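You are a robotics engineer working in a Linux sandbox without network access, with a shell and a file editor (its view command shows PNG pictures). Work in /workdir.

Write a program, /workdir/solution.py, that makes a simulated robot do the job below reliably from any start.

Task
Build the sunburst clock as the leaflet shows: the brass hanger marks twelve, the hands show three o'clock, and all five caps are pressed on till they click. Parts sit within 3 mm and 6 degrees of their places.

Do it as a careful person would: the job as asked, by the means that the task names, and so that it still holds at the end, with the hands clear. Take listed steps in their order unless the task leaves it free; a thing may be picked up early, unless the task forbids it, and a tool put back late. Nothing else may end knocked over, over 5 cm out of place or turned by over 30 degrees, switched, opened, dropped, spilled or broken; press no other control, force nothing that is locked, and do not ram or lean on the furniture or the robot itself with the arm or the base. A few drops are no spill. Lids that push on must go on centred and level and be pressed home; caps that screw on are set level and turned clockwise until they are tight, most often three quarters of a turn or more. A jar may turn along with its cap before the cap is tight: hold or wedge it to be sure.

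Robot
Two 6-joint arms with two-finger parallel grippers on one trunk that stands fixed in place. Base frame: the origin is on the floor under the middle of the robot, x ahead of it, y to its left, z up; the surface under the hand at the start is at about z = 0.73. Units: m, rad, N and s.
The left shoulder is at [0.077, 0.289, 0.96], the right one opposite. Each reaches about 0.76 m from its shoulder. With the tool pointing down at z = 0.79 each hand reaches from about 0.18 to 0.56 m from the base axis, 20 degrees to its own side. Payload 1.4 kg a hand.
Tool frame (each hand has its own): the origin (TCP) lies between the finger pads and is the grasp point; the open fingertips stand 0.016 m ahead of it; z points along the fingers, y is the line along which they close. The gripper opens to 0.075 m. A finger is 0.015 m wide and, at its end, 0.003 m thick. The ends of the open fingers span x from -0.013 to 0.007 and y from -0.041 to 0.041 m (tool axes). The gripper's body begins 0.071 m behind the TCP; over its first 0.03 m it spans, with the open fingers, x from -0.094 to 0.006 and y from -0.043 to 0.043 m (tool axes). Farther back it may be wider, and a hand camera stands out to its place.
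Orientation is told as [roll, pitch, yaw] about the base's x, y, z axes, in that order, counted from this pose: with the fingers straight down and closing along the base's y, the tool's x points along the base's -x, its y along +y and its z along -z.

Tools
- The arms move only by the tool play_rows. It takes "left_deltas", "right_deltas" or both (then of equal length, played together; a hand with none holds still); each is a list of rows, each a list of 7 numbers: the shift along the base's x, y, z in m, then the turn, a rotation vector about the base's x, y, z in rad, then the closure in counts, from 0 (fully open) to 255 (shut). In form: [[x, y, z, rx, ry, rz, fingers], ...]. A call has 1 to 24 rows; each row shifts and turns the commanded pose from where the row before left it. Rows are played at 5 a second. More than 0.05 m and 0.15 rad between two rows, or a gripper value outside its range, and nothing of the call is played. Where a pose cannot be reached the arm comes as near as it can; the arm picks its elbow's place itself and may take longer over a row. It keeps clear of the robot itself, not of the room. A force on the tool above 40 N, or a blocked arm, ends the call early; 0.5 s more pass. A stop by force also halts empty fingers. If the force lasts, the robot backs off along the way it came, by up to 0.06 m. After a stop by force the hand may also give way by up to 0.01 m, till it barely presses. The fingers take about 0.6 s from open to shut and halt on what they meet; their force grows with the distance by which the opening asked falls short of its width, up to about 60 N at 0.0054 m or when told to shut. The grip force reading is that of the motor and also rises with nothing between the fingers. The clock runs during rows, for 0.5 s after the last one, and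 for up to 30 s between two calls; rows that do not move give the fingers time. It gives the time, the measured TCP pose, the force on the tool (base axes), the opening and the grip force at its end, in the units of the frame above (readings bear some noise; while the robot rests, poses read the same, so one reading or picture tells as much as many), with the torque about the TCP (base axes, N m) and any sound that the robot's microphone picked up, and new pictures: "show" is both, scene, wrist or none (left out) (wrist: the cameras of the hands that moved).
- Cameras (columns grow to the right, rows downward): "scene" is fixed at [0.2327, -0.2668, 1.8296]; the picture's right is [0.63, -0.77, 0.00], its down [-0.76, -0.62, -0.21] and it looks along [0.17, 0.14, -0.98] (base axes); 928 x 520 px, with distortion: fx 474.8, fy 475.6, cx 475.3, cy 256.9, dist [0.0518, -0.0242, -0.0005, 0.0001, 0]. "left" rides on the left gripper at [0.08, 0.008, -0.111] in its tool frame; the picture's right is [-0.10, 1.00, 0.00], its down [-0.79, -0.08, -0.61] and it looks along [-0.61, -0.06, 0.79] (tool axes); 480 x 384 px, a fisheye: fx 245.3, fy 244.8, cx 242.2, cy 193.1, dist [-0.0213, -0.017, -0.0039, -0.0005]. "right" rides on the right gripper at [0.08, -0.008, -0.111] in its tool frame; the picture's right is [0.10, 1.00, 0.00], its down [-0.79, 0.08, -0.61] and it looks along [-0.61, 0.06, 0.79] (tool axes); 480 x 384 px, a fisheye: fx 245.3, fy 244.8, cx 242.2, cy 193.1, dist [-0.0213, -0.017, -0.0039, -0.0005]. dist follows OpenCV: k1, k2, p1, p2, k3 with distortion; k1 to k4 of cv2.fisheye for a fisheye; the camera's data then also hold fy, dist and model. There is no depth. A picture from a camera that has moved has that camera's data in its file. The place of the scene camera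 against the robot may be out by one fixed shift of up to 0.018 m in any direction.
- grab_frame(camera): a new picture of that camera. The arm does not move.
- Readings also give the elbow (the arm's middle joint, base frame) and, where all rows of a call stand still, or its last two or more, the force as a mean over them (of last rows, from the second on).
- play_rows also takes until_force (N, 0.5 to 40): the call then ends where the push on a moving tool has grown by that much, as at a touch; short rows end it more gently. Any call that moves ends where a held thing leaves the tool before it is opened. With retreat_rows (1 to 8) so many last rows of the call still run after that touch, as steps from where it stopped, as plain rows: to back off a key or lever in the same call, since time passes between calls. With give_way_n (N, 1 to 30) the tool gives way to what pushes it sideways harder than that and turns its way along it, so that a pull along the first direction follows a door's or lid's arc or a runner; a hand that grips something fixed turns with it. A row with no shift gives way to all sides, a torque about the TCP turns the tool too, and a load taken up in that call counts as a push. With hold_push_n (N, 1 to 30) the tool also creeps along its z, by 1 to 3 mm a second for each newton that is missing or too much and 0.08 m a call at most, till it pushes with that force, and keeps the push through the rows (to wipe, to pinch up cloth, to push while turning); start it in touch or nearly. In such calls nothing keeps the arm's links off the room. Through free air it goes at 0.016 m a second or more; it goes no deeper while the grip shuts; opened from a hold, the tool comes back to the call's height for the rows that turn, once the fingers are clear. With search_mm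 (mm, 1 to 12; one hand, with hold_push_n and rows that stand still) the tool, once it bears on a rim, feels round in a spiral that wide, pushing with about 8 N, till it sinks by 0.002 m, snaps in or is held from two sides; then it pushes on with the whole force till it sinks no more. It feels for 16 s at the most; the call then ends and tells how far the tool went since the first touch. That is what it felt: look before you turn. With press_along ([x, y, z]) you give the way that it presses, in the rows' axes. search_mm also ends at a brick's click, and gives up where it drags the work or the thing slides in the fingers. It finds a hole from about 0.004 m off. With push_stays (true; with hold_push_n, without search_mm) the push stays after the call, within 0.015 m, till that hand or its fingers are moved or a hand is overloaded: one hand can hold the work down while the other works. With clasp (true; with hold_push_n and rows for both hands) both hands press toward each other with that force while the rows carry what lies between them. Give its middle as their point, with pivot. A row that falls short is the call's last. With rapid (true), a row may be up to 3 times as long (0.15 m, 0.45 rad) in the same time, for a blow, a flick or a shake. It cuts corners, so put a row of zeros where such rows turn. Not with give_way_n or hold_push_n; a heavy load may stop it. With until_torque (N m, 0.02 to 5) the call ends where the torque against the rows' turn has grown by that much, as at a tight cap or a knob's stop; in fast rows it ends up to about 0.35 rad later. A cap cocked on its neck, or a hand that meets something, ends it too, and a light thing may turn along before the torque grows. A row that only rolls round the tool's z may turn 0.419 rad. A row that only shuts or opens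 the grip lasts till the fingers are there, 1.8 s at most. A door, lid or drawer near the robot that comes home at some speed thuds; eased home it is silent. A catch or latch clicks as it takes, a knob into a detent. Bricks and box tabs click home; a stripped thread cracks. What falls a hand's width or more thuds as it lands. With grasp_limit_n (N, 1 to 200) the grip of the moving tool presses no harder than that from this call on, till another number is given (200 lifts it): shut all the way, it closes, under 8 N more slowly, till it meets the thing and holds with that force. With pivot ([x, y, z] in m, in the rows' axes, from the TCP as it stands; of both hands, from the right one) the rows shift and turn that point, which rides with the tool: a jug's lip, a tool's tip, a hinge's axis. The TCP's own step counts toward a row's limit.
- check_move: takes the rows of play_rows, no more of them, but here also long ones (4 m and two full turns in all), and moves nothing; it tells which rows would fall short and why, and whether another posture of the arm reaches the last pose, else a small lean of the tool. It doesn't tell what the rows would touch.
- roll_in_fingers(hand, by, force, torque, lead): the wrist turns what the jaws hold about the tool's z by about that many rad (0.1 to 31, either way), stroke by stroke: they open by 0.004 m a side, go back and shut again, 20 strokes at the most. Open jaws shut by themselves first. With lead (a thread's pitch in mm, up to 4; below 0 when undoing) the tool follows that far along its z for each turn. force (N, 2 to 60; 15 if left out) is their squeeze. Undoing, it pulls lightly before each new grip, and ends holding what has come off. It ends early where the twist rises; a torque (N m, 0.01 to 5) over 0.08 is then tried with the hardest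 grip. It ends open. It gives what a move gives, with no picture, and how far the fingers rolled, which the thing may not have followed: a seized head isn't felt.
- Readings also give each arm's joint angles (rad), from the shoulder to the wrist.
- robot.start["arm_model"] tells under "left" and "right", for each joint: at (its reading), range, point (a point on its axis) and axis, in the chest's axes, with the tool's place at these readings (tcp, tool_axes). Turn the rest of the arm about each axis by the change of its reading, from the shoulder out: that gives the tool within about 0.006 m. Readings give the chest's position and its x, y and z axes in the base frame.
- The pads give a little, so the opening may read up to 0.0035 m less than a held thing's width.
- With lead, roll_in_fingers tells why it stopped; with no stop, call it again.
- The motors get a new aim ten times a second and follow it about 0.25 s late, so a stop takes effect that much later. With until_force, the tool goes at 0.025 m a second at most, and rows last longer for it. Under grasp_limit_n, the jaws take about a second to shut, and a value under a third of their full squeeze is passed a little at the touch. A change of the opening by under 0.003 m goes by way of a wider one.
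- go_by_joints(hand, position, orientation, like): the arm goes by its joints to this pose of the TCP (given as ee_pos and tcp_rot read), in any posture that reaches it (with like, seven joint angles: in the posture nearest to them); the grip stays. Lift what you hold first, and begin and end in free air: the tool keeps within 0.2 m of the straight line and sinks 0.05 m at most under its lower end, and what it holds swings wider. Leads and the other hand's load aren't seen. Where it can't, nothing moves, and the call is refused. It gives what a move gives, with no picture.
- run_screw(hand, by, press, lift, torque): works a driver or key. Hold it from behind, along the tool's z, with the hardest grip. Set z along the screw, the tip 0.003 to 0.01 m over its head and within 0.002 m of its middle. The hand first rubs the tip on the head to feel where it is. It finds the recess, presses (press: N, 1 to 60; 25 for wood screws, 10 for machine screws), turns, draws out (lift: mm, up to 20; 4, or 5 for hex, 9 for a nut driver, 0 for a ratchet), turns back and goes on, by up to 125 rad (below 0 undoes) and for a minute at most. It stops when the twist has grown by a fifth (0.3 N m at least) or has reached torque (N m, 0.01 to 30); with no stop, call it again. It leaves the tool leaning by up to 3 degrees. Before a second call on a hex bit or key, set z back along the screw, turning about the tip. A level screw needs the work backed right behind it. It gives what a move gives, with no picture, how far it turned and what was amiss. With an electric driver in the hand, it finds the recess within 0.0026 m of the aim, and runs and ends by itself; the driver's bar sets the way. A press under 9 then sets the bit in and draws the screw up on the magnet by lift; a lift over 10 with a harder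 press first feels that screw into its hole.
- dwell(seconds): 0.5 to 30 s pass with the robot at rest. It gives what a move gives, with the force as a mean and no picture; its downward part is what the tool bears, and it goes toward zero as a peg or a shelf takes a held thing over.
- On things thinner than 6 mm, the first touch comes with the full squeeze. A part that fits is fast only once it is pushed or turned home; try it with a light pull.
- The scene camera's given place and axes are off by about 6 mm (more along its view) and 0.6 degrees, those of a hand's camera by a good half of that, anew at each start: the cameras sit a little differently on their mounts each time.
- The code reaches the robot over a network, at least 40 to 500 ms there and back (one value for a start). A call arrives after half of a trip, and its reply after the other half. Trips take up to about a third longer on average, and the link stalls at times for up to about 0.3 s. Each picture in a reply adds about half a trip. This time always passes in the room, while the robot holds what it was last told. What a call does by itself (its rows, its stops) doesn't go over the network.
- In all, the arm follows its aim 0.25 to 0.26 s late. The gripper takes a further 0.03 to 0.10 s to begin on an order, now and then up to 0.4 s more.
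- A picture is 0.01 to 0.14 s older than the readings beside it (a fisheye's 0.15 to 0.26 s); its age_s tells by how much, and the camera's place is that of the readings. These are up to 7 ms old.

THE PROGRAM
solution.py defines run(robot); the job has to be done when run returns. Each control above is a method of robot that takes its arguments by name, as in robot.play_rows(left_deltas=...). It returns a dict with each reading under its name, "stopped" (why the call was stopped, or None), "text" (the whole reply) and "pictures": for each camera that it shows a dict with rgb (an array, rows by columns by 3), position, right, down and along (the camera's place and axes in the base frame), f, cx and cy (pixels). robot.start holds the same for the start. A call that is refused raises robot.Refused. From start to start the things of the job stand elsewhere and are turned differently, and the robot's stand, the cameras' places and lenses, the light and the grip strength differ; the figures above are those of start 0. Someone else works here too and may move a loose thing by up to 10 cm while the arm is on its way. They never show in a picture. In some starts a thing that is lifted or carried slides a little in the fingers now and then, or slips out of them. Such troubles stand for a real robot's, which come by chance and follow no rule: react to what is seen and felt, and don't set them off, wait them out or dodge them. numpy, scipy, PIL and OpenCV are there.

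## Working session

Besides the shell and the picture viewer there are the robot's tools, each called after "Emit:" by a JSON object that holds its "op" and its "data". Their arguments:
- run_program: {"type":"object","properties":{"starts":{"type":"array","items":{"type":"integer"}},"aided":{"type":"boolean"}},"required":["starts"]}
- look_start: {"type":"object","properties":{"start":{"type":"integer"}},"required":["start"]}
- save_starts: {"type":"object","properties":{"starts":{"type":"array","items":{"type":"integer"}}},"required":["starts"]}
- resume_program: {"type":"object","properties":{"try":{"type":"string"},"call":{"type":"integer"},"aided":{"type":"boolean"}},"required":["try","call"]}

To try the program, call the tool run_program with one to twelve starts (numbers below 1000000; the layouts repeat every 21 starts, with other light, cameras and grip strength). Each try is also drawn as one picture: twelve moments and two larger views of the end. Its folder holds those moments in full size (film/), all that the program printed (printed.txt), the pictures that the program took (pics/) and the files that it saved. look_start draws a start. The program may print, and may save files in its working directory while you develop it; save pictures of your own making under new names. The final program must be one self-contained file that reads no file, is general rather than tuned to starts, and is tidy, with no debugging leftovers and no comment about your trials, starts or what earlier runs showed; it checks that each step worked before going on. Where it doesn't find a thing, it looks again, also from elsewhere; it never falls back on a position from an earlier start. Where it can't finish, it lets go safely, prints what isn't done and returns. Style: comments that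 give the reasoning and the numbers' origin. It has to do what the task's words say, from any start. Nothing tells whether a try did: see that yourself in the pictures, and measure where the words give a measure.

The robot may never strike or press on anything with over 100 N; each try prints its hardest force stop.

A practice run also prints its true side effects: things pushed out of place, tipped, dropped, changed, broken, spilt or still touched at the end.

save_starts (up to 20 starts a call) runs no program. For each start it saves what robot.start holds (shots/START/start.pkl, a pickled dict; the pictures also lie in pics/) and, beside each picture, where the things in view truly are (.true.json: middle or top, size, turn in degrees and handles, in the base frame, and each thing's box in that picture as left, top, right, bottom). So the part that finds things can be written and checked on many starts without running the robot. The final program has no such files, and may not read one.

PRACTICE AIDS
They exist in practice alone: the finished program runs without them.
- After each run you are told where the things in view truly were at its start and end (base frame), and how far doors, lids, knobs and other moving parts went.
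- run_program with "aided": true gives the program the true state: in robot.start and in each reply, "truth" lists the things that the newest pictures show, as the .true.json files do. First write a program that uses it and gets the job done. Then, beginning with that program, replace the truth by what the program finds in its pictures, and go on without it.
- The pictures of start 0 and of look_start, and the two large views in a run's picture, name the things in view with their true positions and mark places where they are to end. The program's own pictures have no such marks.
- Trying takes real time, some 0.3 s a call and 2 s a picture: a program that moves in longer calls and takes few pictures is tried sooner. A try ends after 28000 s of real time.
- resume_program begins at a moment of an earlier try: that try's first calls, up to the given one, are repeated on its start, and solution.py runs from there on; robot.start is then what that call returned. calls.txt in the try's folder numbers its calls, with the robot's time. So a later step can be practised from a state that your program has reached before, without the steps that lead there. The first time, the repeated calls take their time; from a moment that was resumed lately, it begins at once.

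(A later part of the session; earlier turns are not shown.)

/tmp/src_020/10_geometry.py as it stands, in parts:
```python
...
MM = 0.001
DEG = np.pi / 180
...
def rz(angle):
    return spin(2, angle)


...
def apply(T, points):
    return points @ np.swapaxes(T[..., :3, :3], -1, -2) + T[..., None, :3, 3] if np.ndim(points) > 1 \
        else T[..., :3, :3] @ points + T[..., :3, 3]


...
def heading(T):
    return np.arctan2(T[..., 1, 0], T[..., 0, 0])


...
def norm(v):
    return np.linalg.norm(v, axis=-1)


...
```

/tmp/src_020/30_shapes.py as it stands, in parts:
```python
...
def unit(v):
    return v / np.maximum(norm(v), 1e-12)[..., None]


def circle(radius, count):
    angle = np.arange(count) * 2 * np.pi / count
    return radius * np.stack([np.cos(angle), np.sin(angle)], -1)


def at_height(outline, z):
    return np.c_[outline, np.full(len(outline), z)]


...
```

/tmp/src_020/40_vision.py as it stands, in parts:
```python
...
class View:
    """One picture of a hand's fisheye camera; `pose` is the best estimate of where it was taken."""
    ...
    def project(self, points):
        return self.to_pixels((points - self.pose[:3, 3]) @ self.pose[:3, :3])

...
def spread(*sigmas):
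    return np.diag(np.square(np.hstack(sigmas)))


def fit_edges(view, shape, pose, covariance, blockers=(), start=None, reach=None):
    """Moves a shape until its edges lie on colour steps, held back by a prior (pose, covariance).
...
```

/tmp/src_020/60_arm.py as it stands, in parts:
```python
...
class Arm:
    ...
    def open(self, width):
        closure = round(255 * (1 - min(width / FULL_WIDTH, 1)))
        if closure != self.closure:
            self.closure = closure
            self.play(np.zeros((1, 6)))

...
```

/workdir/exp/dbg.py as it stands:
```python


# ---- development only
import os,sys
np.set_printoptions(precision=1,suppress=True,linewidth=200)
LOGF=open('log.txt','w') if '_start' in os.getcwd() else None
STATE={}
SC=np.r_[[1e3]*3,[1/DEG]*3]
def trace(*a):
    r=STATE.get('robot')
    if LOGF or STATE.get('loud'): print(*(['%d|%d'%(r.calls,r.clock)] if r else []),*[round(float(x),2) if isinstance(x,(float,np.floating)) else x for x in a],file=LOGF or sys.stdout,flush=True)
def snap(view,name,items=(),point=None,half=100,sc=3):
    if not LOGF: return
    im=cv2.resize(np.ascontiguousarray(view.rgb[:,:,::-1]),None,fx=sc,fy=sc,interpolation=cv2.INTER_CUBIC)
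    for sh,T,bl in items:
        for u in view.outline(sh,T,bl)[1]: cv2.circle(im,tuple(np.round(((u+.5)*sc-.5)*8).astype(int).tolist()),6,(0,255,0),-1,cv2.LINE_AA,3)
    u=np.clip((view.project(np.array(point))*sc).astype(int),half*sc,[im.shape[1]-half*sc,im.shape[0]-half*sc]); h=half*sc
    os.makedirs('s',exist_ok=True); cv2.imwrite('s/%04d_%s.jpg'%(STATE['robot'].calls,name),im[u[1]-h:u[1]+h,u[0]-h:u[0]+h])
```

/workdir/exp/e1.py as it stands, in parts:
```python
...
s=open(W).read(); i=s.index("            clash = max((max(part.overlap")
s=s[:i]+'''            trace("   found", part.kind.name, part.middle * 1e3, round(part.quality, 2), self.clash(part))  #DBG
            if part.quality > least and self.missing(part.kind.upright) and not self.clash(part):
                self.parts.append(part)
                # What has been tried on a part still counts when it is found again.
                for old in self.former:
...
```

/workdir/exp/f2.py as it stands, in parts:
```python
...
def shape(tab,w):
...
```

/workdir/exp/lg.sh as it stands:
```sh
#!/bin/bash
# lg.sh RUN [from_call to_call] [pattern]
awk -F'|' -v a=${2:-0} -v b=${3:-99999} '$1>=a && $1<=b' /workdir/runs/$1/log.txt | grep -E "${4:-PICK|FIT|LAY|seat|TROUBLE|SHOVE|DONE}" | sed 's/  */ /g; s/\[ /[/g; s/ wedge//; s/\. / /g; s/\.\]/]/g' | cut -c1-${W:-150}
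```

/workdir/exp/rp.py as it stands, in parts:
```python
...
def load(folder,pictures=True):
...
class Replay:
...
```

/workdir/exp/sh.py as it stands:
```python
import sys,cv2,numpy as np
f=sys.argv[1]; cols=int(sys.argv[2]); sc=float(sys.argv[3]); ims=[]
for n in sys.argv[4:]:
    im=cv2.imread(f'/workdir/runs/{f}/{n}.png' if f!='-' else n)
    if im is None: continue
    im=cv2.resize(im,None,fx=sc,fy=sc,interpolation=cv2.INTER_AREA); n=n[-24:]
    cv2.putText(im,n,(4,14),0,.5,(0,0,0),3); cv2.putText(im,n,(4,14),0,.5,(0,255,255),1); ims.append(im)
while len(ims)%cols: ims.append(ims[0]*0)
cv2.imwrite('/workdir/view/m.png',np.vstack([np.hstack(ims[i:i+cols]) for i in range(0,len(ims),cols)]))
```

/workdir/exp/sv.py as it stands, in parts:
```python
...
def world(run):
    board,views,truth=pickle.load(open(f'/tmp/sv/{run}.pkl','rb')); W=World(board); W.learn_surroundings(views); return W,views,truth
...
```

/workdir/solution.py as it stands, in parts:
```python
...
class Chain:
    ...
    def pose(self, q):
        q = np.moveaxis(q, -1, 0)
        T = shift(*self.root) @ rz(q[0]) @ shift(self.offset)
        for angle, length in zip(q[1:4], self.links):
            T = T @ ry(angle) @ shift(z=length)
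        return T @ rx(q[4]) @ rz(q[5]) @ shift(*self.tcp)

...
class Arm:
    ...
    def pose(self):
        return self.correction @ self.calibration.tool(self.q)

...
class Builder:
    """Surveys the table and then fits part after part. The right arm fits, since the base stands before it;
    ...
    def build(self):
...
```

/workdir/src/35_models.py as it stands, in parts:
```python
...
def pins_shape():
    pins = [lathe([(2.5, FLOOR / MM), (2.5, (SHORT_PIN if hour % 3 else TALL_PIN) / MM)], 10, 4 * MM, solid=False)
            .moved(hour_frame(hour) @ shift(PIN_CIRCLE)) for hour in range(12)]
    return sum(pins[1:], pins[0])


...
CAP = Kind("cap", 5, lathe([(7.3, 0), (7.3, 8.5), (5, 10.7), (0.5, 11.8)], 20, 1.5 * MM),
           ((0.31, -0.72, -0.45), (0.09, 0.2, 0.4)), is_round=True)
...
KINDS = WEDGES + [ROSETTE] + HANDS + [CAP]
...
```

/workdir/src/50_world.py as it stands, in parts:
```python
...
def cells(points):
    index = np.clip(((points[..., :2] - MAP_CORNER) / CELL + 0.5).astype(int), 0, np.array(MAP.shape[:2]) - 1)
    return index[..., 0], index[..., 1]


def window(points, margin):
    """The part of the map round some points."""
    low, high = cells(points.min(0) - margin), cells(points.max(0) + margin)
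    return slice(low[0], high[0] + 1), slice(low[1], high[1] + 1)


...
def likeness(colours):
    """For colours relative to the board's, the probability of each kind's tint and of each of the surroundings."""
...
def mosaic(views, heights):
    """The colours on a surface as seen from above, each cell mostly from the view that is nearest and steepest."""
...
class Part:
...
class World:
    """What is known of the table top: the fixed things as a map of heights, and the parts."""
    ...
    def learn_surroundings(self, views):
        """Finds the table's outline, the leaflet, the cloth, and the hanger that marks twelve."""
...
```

View /workdir/view/m.png

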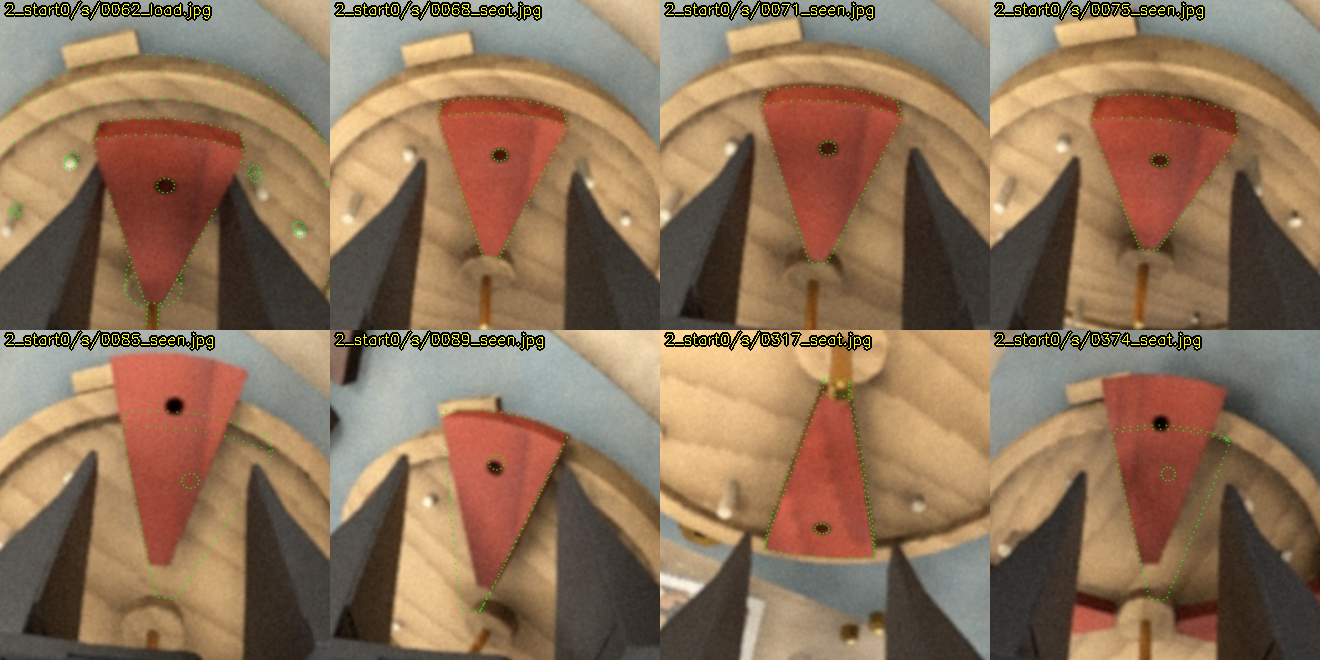

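```bash
cd /workdir/exp; cat sv0.py | head -20; OMP_NUM_THREADS=1 timeout 550 python sv0.py 022_start{0,13,5,9,11,14,15,17,20} 2>&1 | tail -3; ls /tmp/sv | wc -l
```

```text
# caches the calibrated survey views of runs
import sys,os,pickle; sys.path.insert(0,'/workdir')
import rp, solution as S
class Stop(Exception): pass
for run in sys.argv[1:]:
    R=rp.Replay('/workdir/runs/'+run); B=S.Builder(R)
    def learn(self,views):
        truth={}
        for n,k,r in R.L[:R.calls+1]:
            if isinstance(r,dict):
                for t in r.get('truth') or []: truth[t['name'],tuple(round(x*50) for x in t['centre'])]=t
        pickle.dump((self.board,views,list(truth.values())),open(f'/tmp/sv/{run}.pkl','wb')); raise Stop
    S.World.learn_surroundings=learn
    try: B.survey()
    except Stop: print(run,'ok',flush=True)
    except BaseException as e: print(run,'fail',repr(e)[:100],flush=True)
022_start15 ok
022_start17 ok
022_start20 ok
42
```

```bash
cd /workdir/exp; cat > hd.py <<'EOF'
from dv import *
import glob, multiprocessing as mp
cv2.setNumThreads(1)
def one(run):
    board,views,truth=pickle.load(open(f'/tmp/sv/{run}.pkl','rb')); W=World(board); lm=W.landmarks; W.learn_surroundings(views)
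    colours,seen=mosaic(views,W.ground); share=likeness(colours)
    pins, prior = pins_shape(), spread([0.7 * MM] * 3, [0.1 * DEG] * 2, 3 * DEG)
    sc=[]
    for t in (0,30,60):
        fits=[fit_edges(view,pins,board@rz(t*DEG),prior,[(lm,board)]) for view in views]
        sc.append(np.sum([f.support*f.count for f in fits])/np.sum([f.count for f in fits]))
    spots = at_height(circle(4 * MM, 8) + (0.122, 0), 0)
    br=[share[CAP][cells(apply(board @ rz(t*DEG), spots))].sum() for t in range(0,360,30)]
    if run in('022_start0','022_start13','20_start2','020_start2'):
        a=window(board[None,:3,3],0.17); cv2.imwrite(f'/tmp/hd_{run}.png',cv2.resize((colours[a][::-1,::-1,::-1]*130).clip(0,255).astype(np.uint8),None,fx=2.5,fy=2.5,interpolation=cv2.INTER_CUBIC))
    return '%s b %.1f clock %.1f pins %s brass %s'%(run,heading(board)/DEG,heading(W.clock)/DEG,np.round(sc,2),np.round(br).astype(int))
if __name__=='__main__':
    runs=sorted((os.path.basename(f)[:-4] for f in glob.glob('/tmp/sv/*.pkl')),key=lambda r:int(r.split('start')[1])%21)
    with mp.Pool(2) as P:
        for l in P.imap(one,runs): print(l,flush=True)
EOF
OMP_NUM_THREADS=1 python hd.py | sed 's/_start/_/'; python sh.py - 3 1 /tmp/hd_*.png
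```

```text
022_0 b 0.4 clock 30.4 pins [0.58 0.43 0.43] brass [1 1 0 0 0 0 0 0 0 0 0 0]
019_1 b -0.2 clock 29.8 pins [0.56 0.4  0.41] brass [1 1 0 0 0 0 0 0 0 0 0 0]
019_2 b -0.6 clock -0.6 pins [0.59 0.43 0.43] brass [3 0 0 0 0 0 0 0 0 0 0 0]
020_2 b -0.5 clock -0.4 pins [0.59 0.42 0.43] brass [3 1 0 0 0 0 0 0 0 0 0 0]
019_24 b -0.2 clock -0.1 pins [0.65 0.48 0.48] brass [3 1 0 0 0 0 0 0 0 0 0 0]
019_3 b -0.2 clock -0.1 pins [0.62 0.46 0.45] brass [3 1 0 0 0 0 0 0 0 0 0 0]
017_45 b -0.2 clock -0.2 pins [0.65 0.49 0.48] brass [3 1 0 0 0 0 0 0 0 0 0 0]
017_66 b -0.2 clock -0.1 pins [0.58 0.42 0.42] brass [3 1 0 0 0 0 0 0 0 0 0 0]
017_24 b -0.2 clock -0.2 pins [0.67 0.5  0.49] brass [3 1 0 0 0 0 0 0 0 0 0 0]
020_3 b -0.3 clock -0.3 pins [0.62 0.46 0.45] brass [3 1 0 0 0 0 0 0 0 0 0 0]
020_4 b 0.3 clock 0.3 pins [0.66 0.47 0.47] brass [2 1 0 0 0 0 0 0 0 0 0 0]
019_4 b -0.0 clock 0.0 pins [0.65 0.47 0.47] brass [3 1 0 0 0 0 0 0 0 0 0 0]
019_5 b 0.4 clock 0.5 pins [0.64 0.47 0.46] brass [3 2 0 0 0 0 0 0 0 0 0 0]
020_5 b 0.3 clock 0.4 pins [0.63 0.46 0.46] brass [2 1 0 0 0 0 0 0 0 0 0 0]
022_5 b 0.4 clock 0.5 pins [0.64 0.46 0.45] brass [3 2 0 0 0 0 0 0 0 0 0 0]
021_111 b -0.6 clock -0.5 pins [0.59 0.41 0.42] brass [3 1 0 0 0 0 0 0 0 0 0 0]
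021_69 b -2.3 clock -2.2 pins [0.61 0.48 0.48] brass [3 1 0 0 0 0 0 0 0 0 0 0]
021_6 b -1.1 clock -1.0 pins [0.68 0.5  0.5 ] brass [2 1 0 0 0 0 0 0 0 0 0 0]
021_27 b -0.6 clock -0.5 pins [0.53 0.39 0.39] brass [3 1 0 0 0 0 0 0 0 0 0 0]
021_48 b -0.5 clock -0.5 pins [0.6  0.42 0.42] brass [3 1 0 0 0 0 0 0 0 0 0 0]
021_90 b -0.5 clock -0.5 pins [0.54 0.38 0.38] brass [3 1 0 0 0 0 0 0 0 0 0 0]
020_6 b -0.9 clock -0.9 pins [0.67 0.49 0.5 ] brass [3 1 0 0 0 0 0 0 0 0 0 0]
019_7 b -0.7 clock -0.6 pins [0.66 0.48 0.47] brass [3 2 0 0 0 0 0 0 0 0 0 0]
020_7 b -0.8 clock -0.7 pins [0.66 0.48 0.48] brass [3 1 0 0 0 0 0 0 0 0 0 0]
020_8 b -0.7 clock -0.7 pins [0.6  0.42 0.43] brass [3 2 0 0 0 0 0 0 0 0 0 0]
020_9 b 0.4 clock 0.5 pins [0.55 0.39 0.39] brass [2 2 0 0 0 0 0 0 0 0 0 0]
022_9 b 0.6 clock 0.7 pins [0.56 0.4  0.4 ] brass [2 2 0 0 0 0 0 0 0 0 0 0]
019_9 b 0.6 clock 0.7 pins [0.55 0.38 0.39] brass [2 1 0 0 0 0 0 0 0 0 0 0]
019_10 b 0.7 clock 0.8 pins [0.58 0.42 0.41] brass [2 0 0 0 0 0 0 0 0 0 0 0]
020_10 b 0.7 clock 0.7 pins [0.59 0.42 0.42] brass [2 0 0 0 0 0 0 0 0 0 0 0]
022_11 b 0.3 clock 0.4 pins [0.64 0.47 0.47] brass [3 1 0 0 0 0 0 0 0 0 0 0]
019_12 b 0.9 clock 1.0 pins [0.55 0.4  0.39] brass [4 0 0 0 0 0 0 0 0 0 0 0]
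020_12 b 1.0 clock 1.0 pins [0.55 0.4  0.39] brass [4 0 0 0 0 0 0 0 0 0 0 0]
022_13 b 0.1 clock 30.1 pins [0.6  0.43 0.44] brass [2 1 0 0 0 0 0 0 0 0 0 0]
022_14 b 0.4 clock 0.5 pins [0.62 0.45 0.45] brass [3 1 0 0 0 0 0 0 0 0 0 0]
022_15 b -0.6 clock -0.7 pins [0.58 0.41 0.41] brass [2 1 0 0 0 0 0 0 0 0 0 0]
019_16 b -0.5 clock -0.5 pins [0.6  0.43 0.43] brass [3 1 0 0 0 0 0 0 0 0 0 0]
020_16 b -0.6 clock -0.5 pins [0.59 0.42 0.43] brass [3 1 0 0 0 0 0 0 0 0 0 0]
022_17 b 0.4 clock 0.5 pins [0.6  0.44 0.44] brass [3 0 0 0 0 0 0 0 0 0 0 0]
019_19 b -1.7 clock -1.7 pins [0.56 0.39 0.4 ] brass [3 1 0 0 0 0 0 0 0 0 0 0]
020_19 b -1.8 clock -1.8 pins [0.57 0.39 0.41] brass [3 1 0 0 0 0 0 0 0 0 0 0]
022_20 b -0.1 clock -0.0 pins [0.6  0.42 0.43] brass [3 1 0 0 0 0 0 0 0 0 0 0]
```

View /workdir/view/m.png

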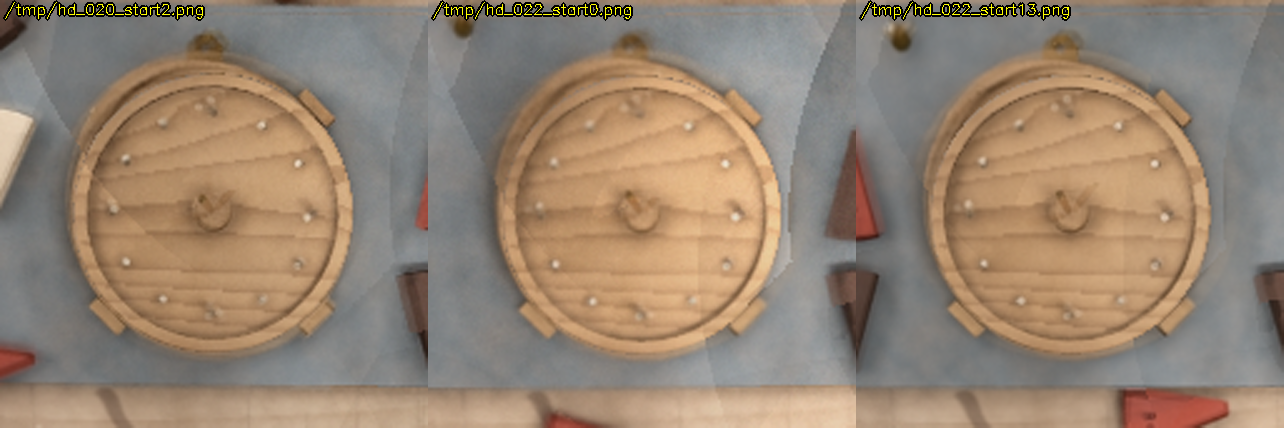

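```bash
cd /workdir/exp; grep " seat " ../runs/022_start*/log.txt | awk '$3<0.5' | sed 's/..\/runs\/022_//; s/  */ /g' | cut -c1-90; python sh.py - 4 0.5 $(grep " seat " ../runs/022_start*/log.txt | awk '$3<0.5' | grep -v start0 | sed 's/log.txt:\([0-9]*\)|.*/ \1/' | awk '{printf "%ss/%04d_seat.jpg ", $1,$2}'); ./lg.sh 022_start9 520 9999 | sed 's/the commanded.*//' | head -36
```

```text
start0/log.txt:68|119 seat 0.45 [-0.7 0.3 4.7 -3. 3.5 0.6]
start0/log.txt:374|767 seat 0.26 [ 3.7 1.6 -0.6 -1.6 0.8 0.5]
start11/log.txt:1300|2342 seat 0.49 [ 1.8 0.9 -0.2 0.5 -0.2 -1.5]
start13/log.txt:355|675 seat 0.47 [ 0.6 1. 0.6 0.2 0.8 -2.5]
start13/log.txt:731|1476 seat 0.02 [ 0.1 -0.3 0.5 2. 1.3 4.8]
start13/log.txt:864|1752 seat 0.37 [ 1. -0.9 11.2 -15.7 7.6 3.5]
start14/log.txt:929|1570 seat 0.43 [ 1.6 1. -0.3 0.5 -0.8 -0.5]
start15/log.txt:68|133 seat 0.49 [-0.1 1.1 -1.2 1.6 -0.3 -0.2]
start17/log.txt:948|1778 seat 0.45 [ 1.8 1.2 -0.3 0.7 -0.7 -0. ]
start4/log.txt:1228|2489 seat 0.49 [ 2.4 1.4 -0.3 0.7 -1. -2.2]
548|907 seat 0.81 [0.1 1.9 -1.8 -0.2 -0.9 0.4]
548|907 DONE walnut at 11 [0.1 1.9 -1.8 -0.2 -0.9 0.4]
548|907 PICK cap [406 283 735.2] left cost 4.98 risk 0.28 fine lean 0.0 turn 75.0 z 3.2 w 13.0 27.0
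559|928 LAY cap [400 20 739] cost 1.83 onward 0.88 spare 68.76
565|939 PICK cap [397.4 21.5 744.9] right cost 1.51 risk 0.52 direct fine lean 0.0 turn -15.0 z 3.2 w 13.0 27.0
576|962 FIT cap at 6 0.38
591|988 DONE cap at 6 [0 0 0 -0 -0 -90]
591|988 PICK cap [513 48.8 744.5] right cost 5.16 risk 1.16 lean 28.0 turn -45.0 z 3.2 w 13.0 27.0
603|1007 LAY cap [400 0 739] cost 1.5 onward 0.9 spare 61.7
609|1017 PICK cap [399.6 -1.7 744.9] right cost 0.77 risk 0.44 direct fine lean 0.0 turn 75.0 z 3.2 w 13.0 27.0
619|1033 FIT cap at 3 0.44
653|1089 seat 0.53 [2 -0.8 3.6 0.4 0 -0.4]
653|1089 PICK cap [465.6 -267.6 784.1] right cost 0.66 risk 0.33 direct fine lean 0.0 turn 75.0 z 3.2 w 13.0 27.0
661|1100 FIT cap at 3 0.33
682|1135 DONE cap at 3 [0 0 0 0 0 75]
682|1135 PICK cap [647.3 -73.6 735.9] right cost 5.36 risk 1.36 lean 45.0 turn 15.0 z 1.5 w 13.0 27.0
693|1153 LAY cap [400 0 739] cost 1.96 onward 0.97 spare 61.7
699|1163 PICK cap [397.1 -0.8 744.9] right cost 0.87 risk 0.44 direct fine lean 0.0 turn -75.0 z 3.2 w 13.0 27.0
702|1170 PICK cap [656 81 735.9] left cost 5.83 risk 1.13 lean 40.0 turn 15.0 z 1.5 w 13.0 27.0
714|1196 LAY cap [380 -40 739] cost 2.15 onward 10.0 spare 32.79
720|1207 PICK cap [378.1 -39.2 744.9] right cost 1.46 risk 0.33 direct fine lean 0.0 turn -30.0 z 3.2 w 13.0 27.0
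732|1232 FIT cap at 9 0.43
871|1442 LAY cap [380 -40 739] cost 1.8 onward 10.0 spare 32.79
877|1451 PICK cap [378.4 -40.5 744.9] right cost 0.76 risk 0.33 direct fine lean 0.0 turn -30.0 z 3.2 w 13.0 27.0
886|1462 FIT cap at 9 0.43
1043|1700 DONE cap at 9 [0 0 0 0 0 180]
1043|1700 SHOVE upturned cap [396.1 0.4 744.3] right risk inf gain 15.95 [-112.6 65 0 ] 11.0 lean 0.0 0.24
1052|1718 PICK cap [360.5 5.5 746.3] right cost 1.22 risk 0.43 direct fine lean 7.0 turn 45.0 z 3.2 w 13.0 27.0
1062|1737 FIT cap at 12 0.98
1215|1971 LAY cap [480 -380 739] cost 2.11 onward 10.0 spare 56.22
1222|1986 PICK cap [477.7 -380.6 744.9] right cost 1.16 risk 0.41 direct fine lean 7.0 turn 45.0 z 3.2 w 13.0 27.0
1234|2003 FIT cap at 12 0.86
1362|2201 LAY cap [480 -380 739] cost 2.15 onward 10.0 spare 56.22
1368|2211 PICK cap [481.3 -380 744.9] right cost 1.16 risk 0.42 direct fine lean 7.0 turn 45.0 z 3.2 w 13.0 27.0
1372|2222 SHOVE upturned cap [480 -380.8 743.3] right risk inf gain 16.02 [-125.6 33.6 0 ] 11.0 lean 5.0 0.17
1376|2230 PICK cap [480.3 -381.3 746.5] right cost 1.18 risk 0.42 direct fine lean 7.0 turn 45.0 z 3.2 w 13.0 27.0
```

View /workdir/view/m.png

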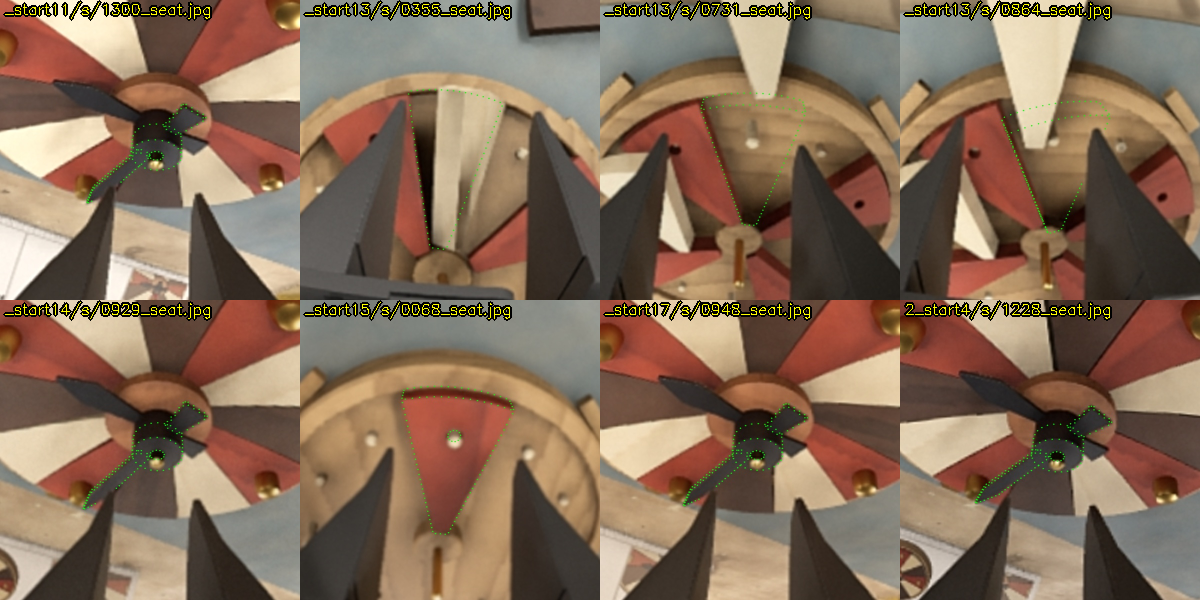

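```bash
cd /workdir/exp; ./lg.sh 022_start9 732 872 "hover|try|pressed|load " | sed 's/\[[-0-9. ]*, .*//' | awk '/ load /{l=$3" "$6" "$7" "$8; next} {print $0, "|", l}' | head -44; for s in 2 4 7 11 14 17 9; do echo -n "$s: "; grep -E "FIT cap|try sunk|pressed|DONE cap|FIT rosette|FIT hour|FIT minute" ../runs/022_start$s/log.txt | sed -n '/FIT cap/,$p' | awk '/FIT/{printf " %s%s:",substr($3,1,1),$5=="the"||$5=="on"?"A":$5} /try/{printf "t"} /pressed/{printf "%s", /True/?"P":"p"}'; echo; done
```

```text
737|1242 try sunk 1.14 [-0.9 0.9 3.6 0.7 -0.1 -0.2]  | 0.52 [-0.5 0.1 -0
747|1257 hover [0.5 -0.1 0.4 0.3 -0.2 -0.2] | 0.5 [0.6 -0.1 -0
748|1259 try sunk -0.27 [0.6 -0.5 5 0.1 -0.2 -0.2]  | 0.5 [0.6 -0.1 -0
757|1270 hover [0.4 0 -0.7 0.2 -0.5 -0.1] | 0.61 [0.3 -0.1 -0
758|1272 try sunk -0.39 [0.2 0.8 5.1 0.4 -0.4 -0.3]  | 0.61 [0.3 -0.1 -0
767|1284 hover [0.2 0.4 -0.7 0.1 -0.5 0.1] | 0.57 [-0 -0 -0
768|1287 try sunk 0.32 [1.2 -0.8 4.4 0.4 -0.4 0.1]  | 0.57 [-0 -0 -0
776|1297 hover [-0.2 -0.5 -0.5 0.3 0.6 0.4] | 0.45 [0.2 0 -0
777|1299 try sunk 0.25 [-0.3 0.8 4.4 0.5 0.5 -0.2]  | 0.45 [0.2 0 -0
784|1310 hover [-0.2 -0.1 0.1 0.3 0.2 0.2] | 0.56 [-0.1 -0 -0
785|1312 try sunk 0.01 [-0.7 0.9 4.7 0.4 0.3 -0 ]  | 0.56 [-0.1 -0 -0
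801|1337 hover [-0.2 0.4 0.2 0.1 0 0 ] | 0.45 [-0.2 -0.1 -0
802|1339 try sunk 0.04 [-1.1 2 4.7 0.4 0.2 0.1]  | 0.45 [-0.2 -0.1 -0
811|1351 hover [-0.4 0.2 0.3 -0.4 0.1 -0 ] | 0.53 [-0 -0.1 -0
812|1354 try sunk 0.05 [-0.6 0.6 4.7 0.6 0.7 -0 ]  | 0.53 [-0 -0.1 -0
827|1376 hover [-0.5 0.5 0 -0.1 0.3 -0.2] | 0.47 [-0.1 -0.1 -0
828|1379 try sunk 0.77 [-1.5 2.2 3.9 0.6 0.7 0.2]  | 0.47 [-0.1 -0.1 -0
834|1387 hover [-0.3 -0.1 -0.1 0.6 0.1 0.1] | 0.55 [-0 0 -0
835|1389 try sunk -0.12 [-2.3 3.3 4.8 1.3 0.5 0.1]  | 0.55 [-0 0 -0
844|1402 hover [-0.1 -0.3 -0 0.7 0.1 0.1] | 0.56 [-0.2 -0 -0
845|1404 try sunk 0.29 [-1 1.3 4.4 0.9 0.3 0.1]  | 0.56 [-0.2 -0 -0
851|1412 hover [0.3 -0.2 -0.4 -0.3 0 -0.2] | 0.44 [-0.1 -0.1 -0
852|1414 try sunk -0.09 [-1.1 2.1 4.8 0.4 0.5 0.3]  | 0.44 [-0.1 -0.1 -0
862|1429 hover [0 0.2 -0 -0.5 0.1 -0.4] | 0.5 [-0.1 -0.1 -0
863|1431 try sunk 0.39 [-1.6 2.9 4.3 0.7 0.8 0.2]  | 0.5 [-0.1 -0.1 -0
867|1436 hover [0.3 -0.5 -0.4 0 0.2 0.1] | 0.54 [-0.2 0 -0
868|1438 try sunk 0.26 [-1 1.7 4.4 0.4 0.4 0 ]  | 0.54 [-0.2 0 -0
2:  c3:ttP c6:ttP c9:tttttttP c12:ttP rA:t hA:t mA:t cA:tttttP
4:  c6:ttP c3:ttP c9:ttP c12:tttP rA:tttttttttttt hA:t mA:ttt cA:ttP
7:  c6:ttP c3:tttP c9:ttttP c12:tttP rA:ttttttttttt hA:t mA:tt cA:ttP
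11:  c6:ttP c3:ttP c9:ttP c12:ttppptppptppptppptppptppptppptppptppptppptppptppptppp c12:tttttP rA:tt hA:t mA:t cA:ttP
14:  c6:tt c3:tttttP c9:ttP c12:tttP rA:t hA:t mA:tttttt cA:ttP
17:  c6:ttP c9:tttttttP c3:ttP c12:tttP rA:ttt hA:tttt mA:ttttt cA:ttP
9:  c6:ttP c3:ttPtP c3:tt c9:tttttttttttttt c9:ttttttttttttttP c12:tttttttttttttt c12:tttttttttttttt c12:tttttttttttttt c12:tttttppptppptppptppptppptppptppptppptppptppp c12:tttttttttttt
```

```bash
cd /workdir/exp; cat > cr.py <<'EOF'
# cr.py COLS HALF SCALE paths: centre crops of snaps
import sys,cv2,numpy as np
cols,h,sc=int(sys.argv[1]),int(sys.argv[2]),float(sys.argv[3]); ims=[]
for p in sys.argv[4:]:
    im=cv2.imread(p)
    if im is None: print('no',p); continue
    c=im.shape[0]//2; im=cv2.resize(im[c-h:c+h,c-h:c+h],None,fx=sc,fy=sc,interpolation=cv2.INTER_CUBIC)
    cv2.putText(im,p.split('start')[-1].replace('/s/',' ')[:-4],(2,12),0,.42,(0,255,255),1); ims.append(im)
while len(ims)%cols: ims.append(ims[0]*0)
cv2.imwrite('/workdir/view/m.png',np.vstack([np.hstack(ims[i:i+cols]) for i in range(0,len(ims),cols)]))
EOF
ls ../runs/022_start9/s | awk -F_ '$1>=680 && $1<=1070' | tr '\n' ' '; ./lg.sh 022_start14 500 700 "FIT cap|try|pressed|DONE cap|TROUBLE" | head -8;  ./lg.sh 022_start11 1000 1200 "FIT cap|try|pressed|DONE cap|TROUBLE|hover" | head -14
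```

```text
0686_seen.jpg 0693_load.jpg 0695_load.jpg 0702_seen.jpg 0707_seen.jpg 0714_load.jpg 0716_load.jpg 0725_seen.jpg 0732_load.jpg 0734_load.jpg 0738_load.jpg 0743_load.jpg 0747_load.jpg 0749_load.jpg 0752_load.jpg 0755_load.jpg 0757_load.jpg 0759_load.jpg 0765_load.jpg 0767_load.jpg 0769_load.jpg 0773_load.jpg 0776_load.jpg 0778_load.jpg 0784_load.jpg 0786_load.jpg 0792_load.jpg 0797_load.jpg 0801_load.jpg 0803_load.jpg 0807_load.jpg 0811_load.jpg 0813_load.jpg 0819_load.jpg 0824_load.jpg 0827_load.jpg 0829_load.jpg 0834_load.jpg 0836_load.jpg 0842_load.jpg 0844_load.jpg 0846_load.jpg 0851_load.jpg 0853_load.jpg 0859_load.jpg 0862_load.jpg 0864_load.jpg 0867_load.jpg 0869_load.jpg 0873_load.jpg 0880_seen.jpg 0886_load.jpg 0888_load.jpg 0891_load.jpg 0896_load.jpg 0898_load.jpg 0904_load.jpg 0909_load.jpg 0911_load.jpg 0913_load.jpg 0919_load.jpg 0924_load.jpg 0929_load.jpg 0931_load.jpg 0937_load.jpg 0942_load.jpg 0947_load.jpg 0949_load.jpg 0955_load.jpg 0957_load.jpg 0959_load.jpg 0961_load.jpg 0963_load.jpg 0965_load.jpg 0970_load.jpg 0973_load.jpg 0975_load.jpg 0978_load.jpg 0980_load.jpg 0982_load.jpg 0984_load.jpg 0989_load.jpg 0991_load.jpg 0996_load.jpg 0998_load.jpg 1004_load.jpg 1009_load.jpg 1013_load.jpg 1015_load.jpg 1020_load.jpg 1022_load.jpg 1027_load.jpg 1029_load.jpg 1032_load.jpg 1034_load.jpg 1037_load.jpg 1047_seen.jpg 1052_seen.jpg 1056_seen.jpg 1062_load.jpg 1064_load.jpg 1068_load.jpg 532|880 TROUBLE the right arm stopped: stopped in row 8 (right hand): the held thing left the tool; the commanded pose is now the measured one
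547|903 FIT cap at 6 0.32
552|913 try sunk -0.79 [0.5 0.8 5.5 -0.2 -0 -0 ] [0.1, -0.5, 3.4]
563|930 try sunk 5.18 [0.7 -0.3 -0.5 0 0.1 -0.1] [2.6, 0.0, 1.0]
567|936 DONE cap at 6 [0 0 0 0 0 180]
591|974 FIT cap at 3 0.43
595|984 try sunk -0.29 [-0.4 -0.4 5 0.2 0.1 0 ] [-1.8, 0.2, 4.2]
606|1001 try sunk 1.04 [0.3 -0.1 3.7 -0.2 0.1 -0 ] [-6.0, -1.5, 1.6]
1008|1822 hover [-0.2 -0.1 0.5 -0.1 -0.4 -0.1]
1009|1825 try sunk 1.65 [0.1 1.7 3.1 0.3 -0.4 -0.1] [1.4, 0.7, 0.4]
1010|1827 pressed 10 [2 -0.2 3.1] [3.0, 1.0, 13.6] False
1011|1828 pressed 15 [3.2 -0 4.5] [1.0, 1.1, 17.5] False
1012|1830 pressed 20 [4.7 0.3 5.9] [-1.1, -1.2, 22.3] False
1029|1860 hover [-0.3 0.1 -0.3 -0.2 -0.2 0.1]
1030|1862 try sunk 2.27 [0.2 0.6 2.4 0.3 -0.5 0 ] [1.3, -0.3, -0.1]
1031|1865 pressed 10 [2.2 -0.2 2.6] [3.0, 1.9, 13.7] False
1032|1866 pressed 15 [3.2 -0.2 3.7] [-0.4, 0.3, 17.8] False
1033|1868 pressed 20 [6.2 0.8 6.3] [2.0, 0.1, 22.3] False
1043|1886 hover [-0.4 0.5 -0.3 0.5 0.5 0.1]
1044|1888 try sunk 2.97 [1 1.2 1.7 0.3 0.1 0.1] [3.0, 0.9, 0.3]
1045|1890 pressed 10 [2.1 0.5 3.1] [3.6, 0.2, 10.5] False
1046|1892 pressed 15 [2.6 2.3 8.3] [4.7, -0.3, 16.3] False
```

```bash
cd /workdir/exp; ls ../runs/022_start11/s | awk -F_ '$1>=975 && $1<=1050' | tr '\n' ' '; python cr.py 6 90 1.2 ../runs/022_start9/s/{0686_seen,0693_load,0702_seen,0707_seen,0714_load,0725_seen,0732_load,0747_load,0784_load,0880_seen,1037_load,1047_seen,1052_seen,1056_seen,1062_load,1068_load}.jpg $(ls ../runs/022_start11/s/* | awk -F/ '{n=substr($NF,1,4)+0} n>=985 && n<=1050' | sed -n '1p;2p;3p;5p;6p;7p;9p;11p')
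```

```text
0979_load.jpg 0990_load.jpg 0998_load.jpg 1003_load.jpg 1008_load.jpg 1019_load.jpg 1024_load.jpg 1029_load.jpg 1038_load.jpg 1043_load.jpg 
```

View /workdir/view/m.png

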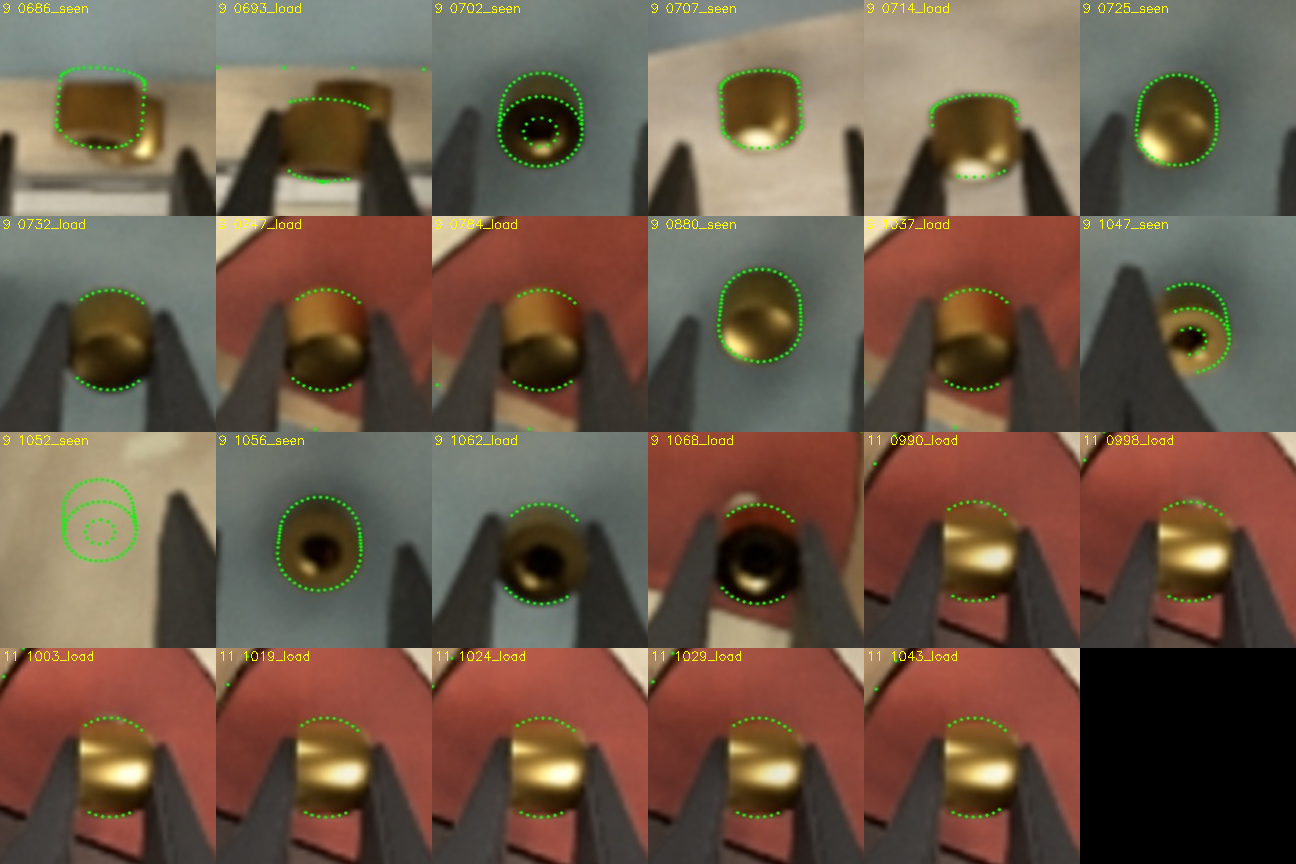

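```bash
cd /workdir/exp; cp -r ../src /tmp/src_022; sed -n 1,60p ../src/40_vision.py; cat rp.py; grep -h -A14 "PICK cap\|PICK upturned\|PICK lying" ../runs/022_start*/log.txt | grep gripped | awk '{print $3}' | sort -n | uniq -c | tr '\n' ';' | sed 's/  */ /g'
```

```text
# ---------------------------------------------------------------- pictures

class View:
    """One picture of a hand's fisheye camera; `pose` is the best estimate of where it was taken."""

    def __init__(self, picture, q, width):
        self.lens, self.q, self.width = picture, q, width
        self.rgb = picture["rgb"]
        self.centre = np.array([picture["cx"], picture["cy"]])
        self.focal = np.array([picture["f"], picture["fy"]])
        self.pose, self.white = np.eye(4), 1
        self.free = np.ones(self.rgb.shape[:2], bool)

    def to_pixels(self, local):
        off_axis = np.hypot(local[..., 0], local[..., 1]) + 1e-12
        angle = np.arctan2(off_axis, local[..., 2])
        bent = np.minimum(angle, 1.3)
        bent = angle * np.polyval(np.r_[self.lens["dist"][::-1], 1], bent * bent)
        return self.centre + self.focal * local[..., :2] * (bent / off_axis)[..., None]

    def project(self, points):
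        return self.to_pixels((points - self.pose[:3, 3]) @ self.pose[:3, :3])

    def rays(self, pixels):
        """Directions in the camera's own frame."""
        plane = (pixels - self.centre) / self.focal
        angle = bent = norm(plane) + 1e-12
        for _ in range(6):
            angle = bent / np.polyval(np.r_[self.lens["dist"][::-1], 1], angle * angle)
        return np.c_[plane * (np.sin(angle) / bent)[:, None], np.cos(angle)]

    def mask_gripper(self, mount):
        """Leaves out the gripper, the picture's frame and the dark corners outside the lens circle."""
        rows, columns = self.rgb.shape[:2]
        free = np.zeros((rows, columns), np.uint8)
        cv2.circle(free, tuple(self.centre.astype(int).tolist()), int(1.03 * self.focal[0]), 1, -1)
        free[[0, -1]] = free[:, [0, -1]] = 0
        rings = [finger_rings(self.width, side) for side in (1, -1)]
        pieces = [finger[i:i + 2] for finger in rings for i in range(len(FINGER) - 1)]
        half = self.width / 2 + FINGER[-1, 3]
        pieces += [prism(rectangle((-0.045, -half), (FINGER_BACK, half)), -0.068, -0.058).solids[0],
                   prism(rectangle((-0.09, -0.047), (FINGER_BACK, 0.047)), -0.16, -0.068).solids[0]]
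        for piece in pieces:
            corners = piece.reshape(-1, 3)
            corners = np.vstack([corners, (corners + np.roll(corners, 1, 0)) / 2])
            pixels = self.to_pixels(apply(inverse(mount), corners))
            cv2.fillConvexPoly(free, cv2.convexHull(pixels.round().astype(np.int32)), 0)
        self.free = cv2.erode(free, np.ones((5, 5))) > 0

    def shows(self, pixels):
        column, row = np.moveaxis(np.clip(pixels.round().astype(int), 0, np.array(self.free.shape[::-1]) - 1), -1, 0)
        return self.free[row, column]

    def colours(self, pixels):
        where = np.atleast_3d(pixels.T).T.astype(np.float32) if pixels.ndim == 2 else pixels.astype(np.float32)
        found = cv2.remap(self.rgb, where, None, cv2.INTER_CUBIC, borderMode=cv2.BORDER_REPLICATE)
        return found.reshape(pixels.shape[:-1] + (3,)).astype(np.float32)

import pickle,glob,cv2,numpy as np,os
def load(folder,pictures=True):
    L=[]; f=open(folder+'/log.pkl','rb')
    while True:
        try: L.append(pickle.load(f))
        except EOFError: break
    if pictures:
        files=sorted(glob.glob(folder+'/pics/*.png')); by={}
        for n in files:
            im=cv2.imread(n)[:,:,::-1].copy(); by[int(im.sum())]=(im,n)
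        for _,_,r in L:
            if isinstance(r,dict):
                for p in r['pictures'].values(): p['rgb'],p['file']=by.get(p['rgb'],(None,None))
    return L
class End(BaseException): pass
class Replay:
    class Refused(Exception): pass
    def __init__(s,folder):
        s.L=load(folder); s.start=s.L[0][2]; s.calls=0; s.truth=s.start.get('truth'); s.clock=0
    def __getattr__(s,name):
        def call(**kw):
            s.calls+=1
            if s.calls>=len(s.L): raise End('log ends')
            n,k,r=s.L[s.calls]
            if n!=name or ('show' in k)!=('show' in kw): raise End(f'call {s.calls}: {name} {list(kw)} but log has {n} {list(k)}')
            if isinstance(r,str): raise s.Refused(r)
            s.truth=r.get('truth') or s.truth; s.clock=r.get('clock',s.clock)
            return r
        return call
 1 11.2; 3 13.7; 16 13.8; 26 13.9; 7 14.0; 16 14.1; 1 14.2; 1 14.3;
```

```bash
cd /workdir/exp; mkdir -p /tmp/cv /tmp/old022 /tmp/old020; cat /tmp/src_022/[0-9]*.py dbg.py > /tmp/old022/solution.py; cat /tmp/src_020/[0-9]*.py dbg.py sel.py > /tmp/old020/solution.py; cat > cv0.py <<'EOF'
# replays runs and stores every relocate() on a cap and every seat/confirm view
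import sys,os,pickle,copy; ver=sys.argv[1]; sys.path[:0]=['/tmp/old'+ver,'/workdir/exp']
import rp, solution as S, numpy as np, cv2, multiprocessing as mp
cv2.setNumThreads(1)
def one(run):
    R=rp.Replay('/workdir/runs/'+run); S.STATE['robot']=R; B=S.Builder(R); out=[]; rel=REL
    def relocate(self,part,view):
        seen=rel(self,part,view)
        onbase=self.base_distance[S.cells(part.middle)]<S.BASE_RADIUS
        if (part.kind.upright is S.CAP and seen.quality>0.3 or onbase) and (part in self.parts or part.kind.upright is S.CAP):
            lens={k:v for k,v in view.lens.items() if k!='rgb'}
            out.append(dict(call=R.calls,known=part in self.parts,before=(part.kind.name,part.pose.copy()),kind=seen.kind.name,pose=seen.pose,q=seen.quality,lens=lens,vpose=view.pose.copy(),white=view.white,free=np.packbits(view.free),onbase=onbase,
                parts=[(p.kind.name,p.pose.copy(),p.fitted) for p in self.parts if p is not part]))
        return seen
    S.World.relocate=relocate
    try: B.build()
    except BaseException as e: print(run,repr(e)[:80],R.calls,len(R.L))
    pickle.dump((B.world.board,B.world.clock,out),open(f'/tmp/cv/{run}.pkl','wb')); print(run,len(out),flush=True)
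REL=S.World.relocate
with mp.Pool(2,maxtasksperchild=1) as P: P.map(one,sys.argv[2:],1)
EOF
OMP_NUM_THREADS=1 timeout 570 python cv0.py 022 $(cd ../runs; ls -d 022_start*) 2>&1 | grep -v "^the\|^Not\|^there\|^no " | tr '\n' ';'
```

```text
022_start11 45;022_start13 23;022_start14 35;022_start0 41;022_start17 35;022_start15 25;022_start2 37;022_start20 23;022_start4 39;022_start5 25;022_start7 39;022_start9 End('log ends') 1849 1849;022_start9 45;
```

```bash
cd /workdir/exp; OMP_NUM_THREADS=1 timeout 400 python cv0.py 020 $(cd ../runs; ls -d 020_start*) 2>&1 | grep -v "^the\|^Not\|^there\|^no " | grep -v End | tr '\n' ';'; cat > cv1.py <<'EOF'
from dv import *
import glob
K={k.name:k for k in KINDS+CAP.postures}
def view_of(d):
    rgb=cv2.imread(d['lens']['file'])[:,:,::-1].copy(); v=View(dict(d['lens'],rgb=rgb),None,0); v.pose=d['vpose']; v.white=d['white']; v.free=np.unpackbits(d['free'])[:rgb.shape[0]*rgb.shape[1]].reshape(rgb.shape[:2])>0; return v
def caps():
    D=[]
    for f in sorted(glob.glob('/tmp/cv/*.pkl')):
        for d in pickle.load(open(f,'rb'))[2]:
            if K[d['kind']].upright is not CAP or d['lens']['file'] is None: continue
            p=Part(K[d['kind']],d['pose']); s=d['vpose'][:3,3]-p.middle; d.update(run=os.path.basename(f)[:-4],mid=p.middle,dist=norm(s),steep=s[2]/norm(s))
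            if d['dist']<0.24 and d['steep']>0.55 and d['q']>0.42: D.append(d)
    return D
def patch(d,n=44,half=11*MM):
    v=view_of(d); s=unit(v.pose[:3,3]-d['mid']); r=unit(np.cross((0,0,1),s)); u=np.cross(s,r); g=np.linspace(-half,half,n)
    return v.colours(v.project(d['mid']+g[None,:,None]*r-g[:,None,None]*u))
if __name__=='__main__':
    D=caps(); print(len(D)); D.sort(key=lambda d:(d['kind'],d['run'],d['call'])); ims=[]
    for i,d in enumerate(D):
        im=cv2.resize((255*(patch(d).clip(0,255)/255)**.8).astype(np.uint8)[:,:,::-1],(64,64),interpolation=cv2.INTER_CUBIC); cv2.putText(im,'%d%s'%(i,d['kind'][0].replace('c','')),(0,9),0,.33,(0,255,255) if d['known'] else (255,255,0),1); ims.append(im)
    while len(ims)%22: ims.append(ims[0]*0)
    cv2.imwrite('/workdir/view/m.png',np.vstack([np.hstack(ims[i:i+22]) for i in range(0,len(ims),22)])); pickle.dump(D,open('/tmp/caps.pkl','wb'))
EOF
python cv1.py
```

```text
020_start10 15;020_start12 14;020_start16 12;020_start19 13;020_start2 15;020_start3 17;020_start4 12;020_start5 13;020_start6 16;020_start7 13;020_start8 13;020_start9 10;89
```

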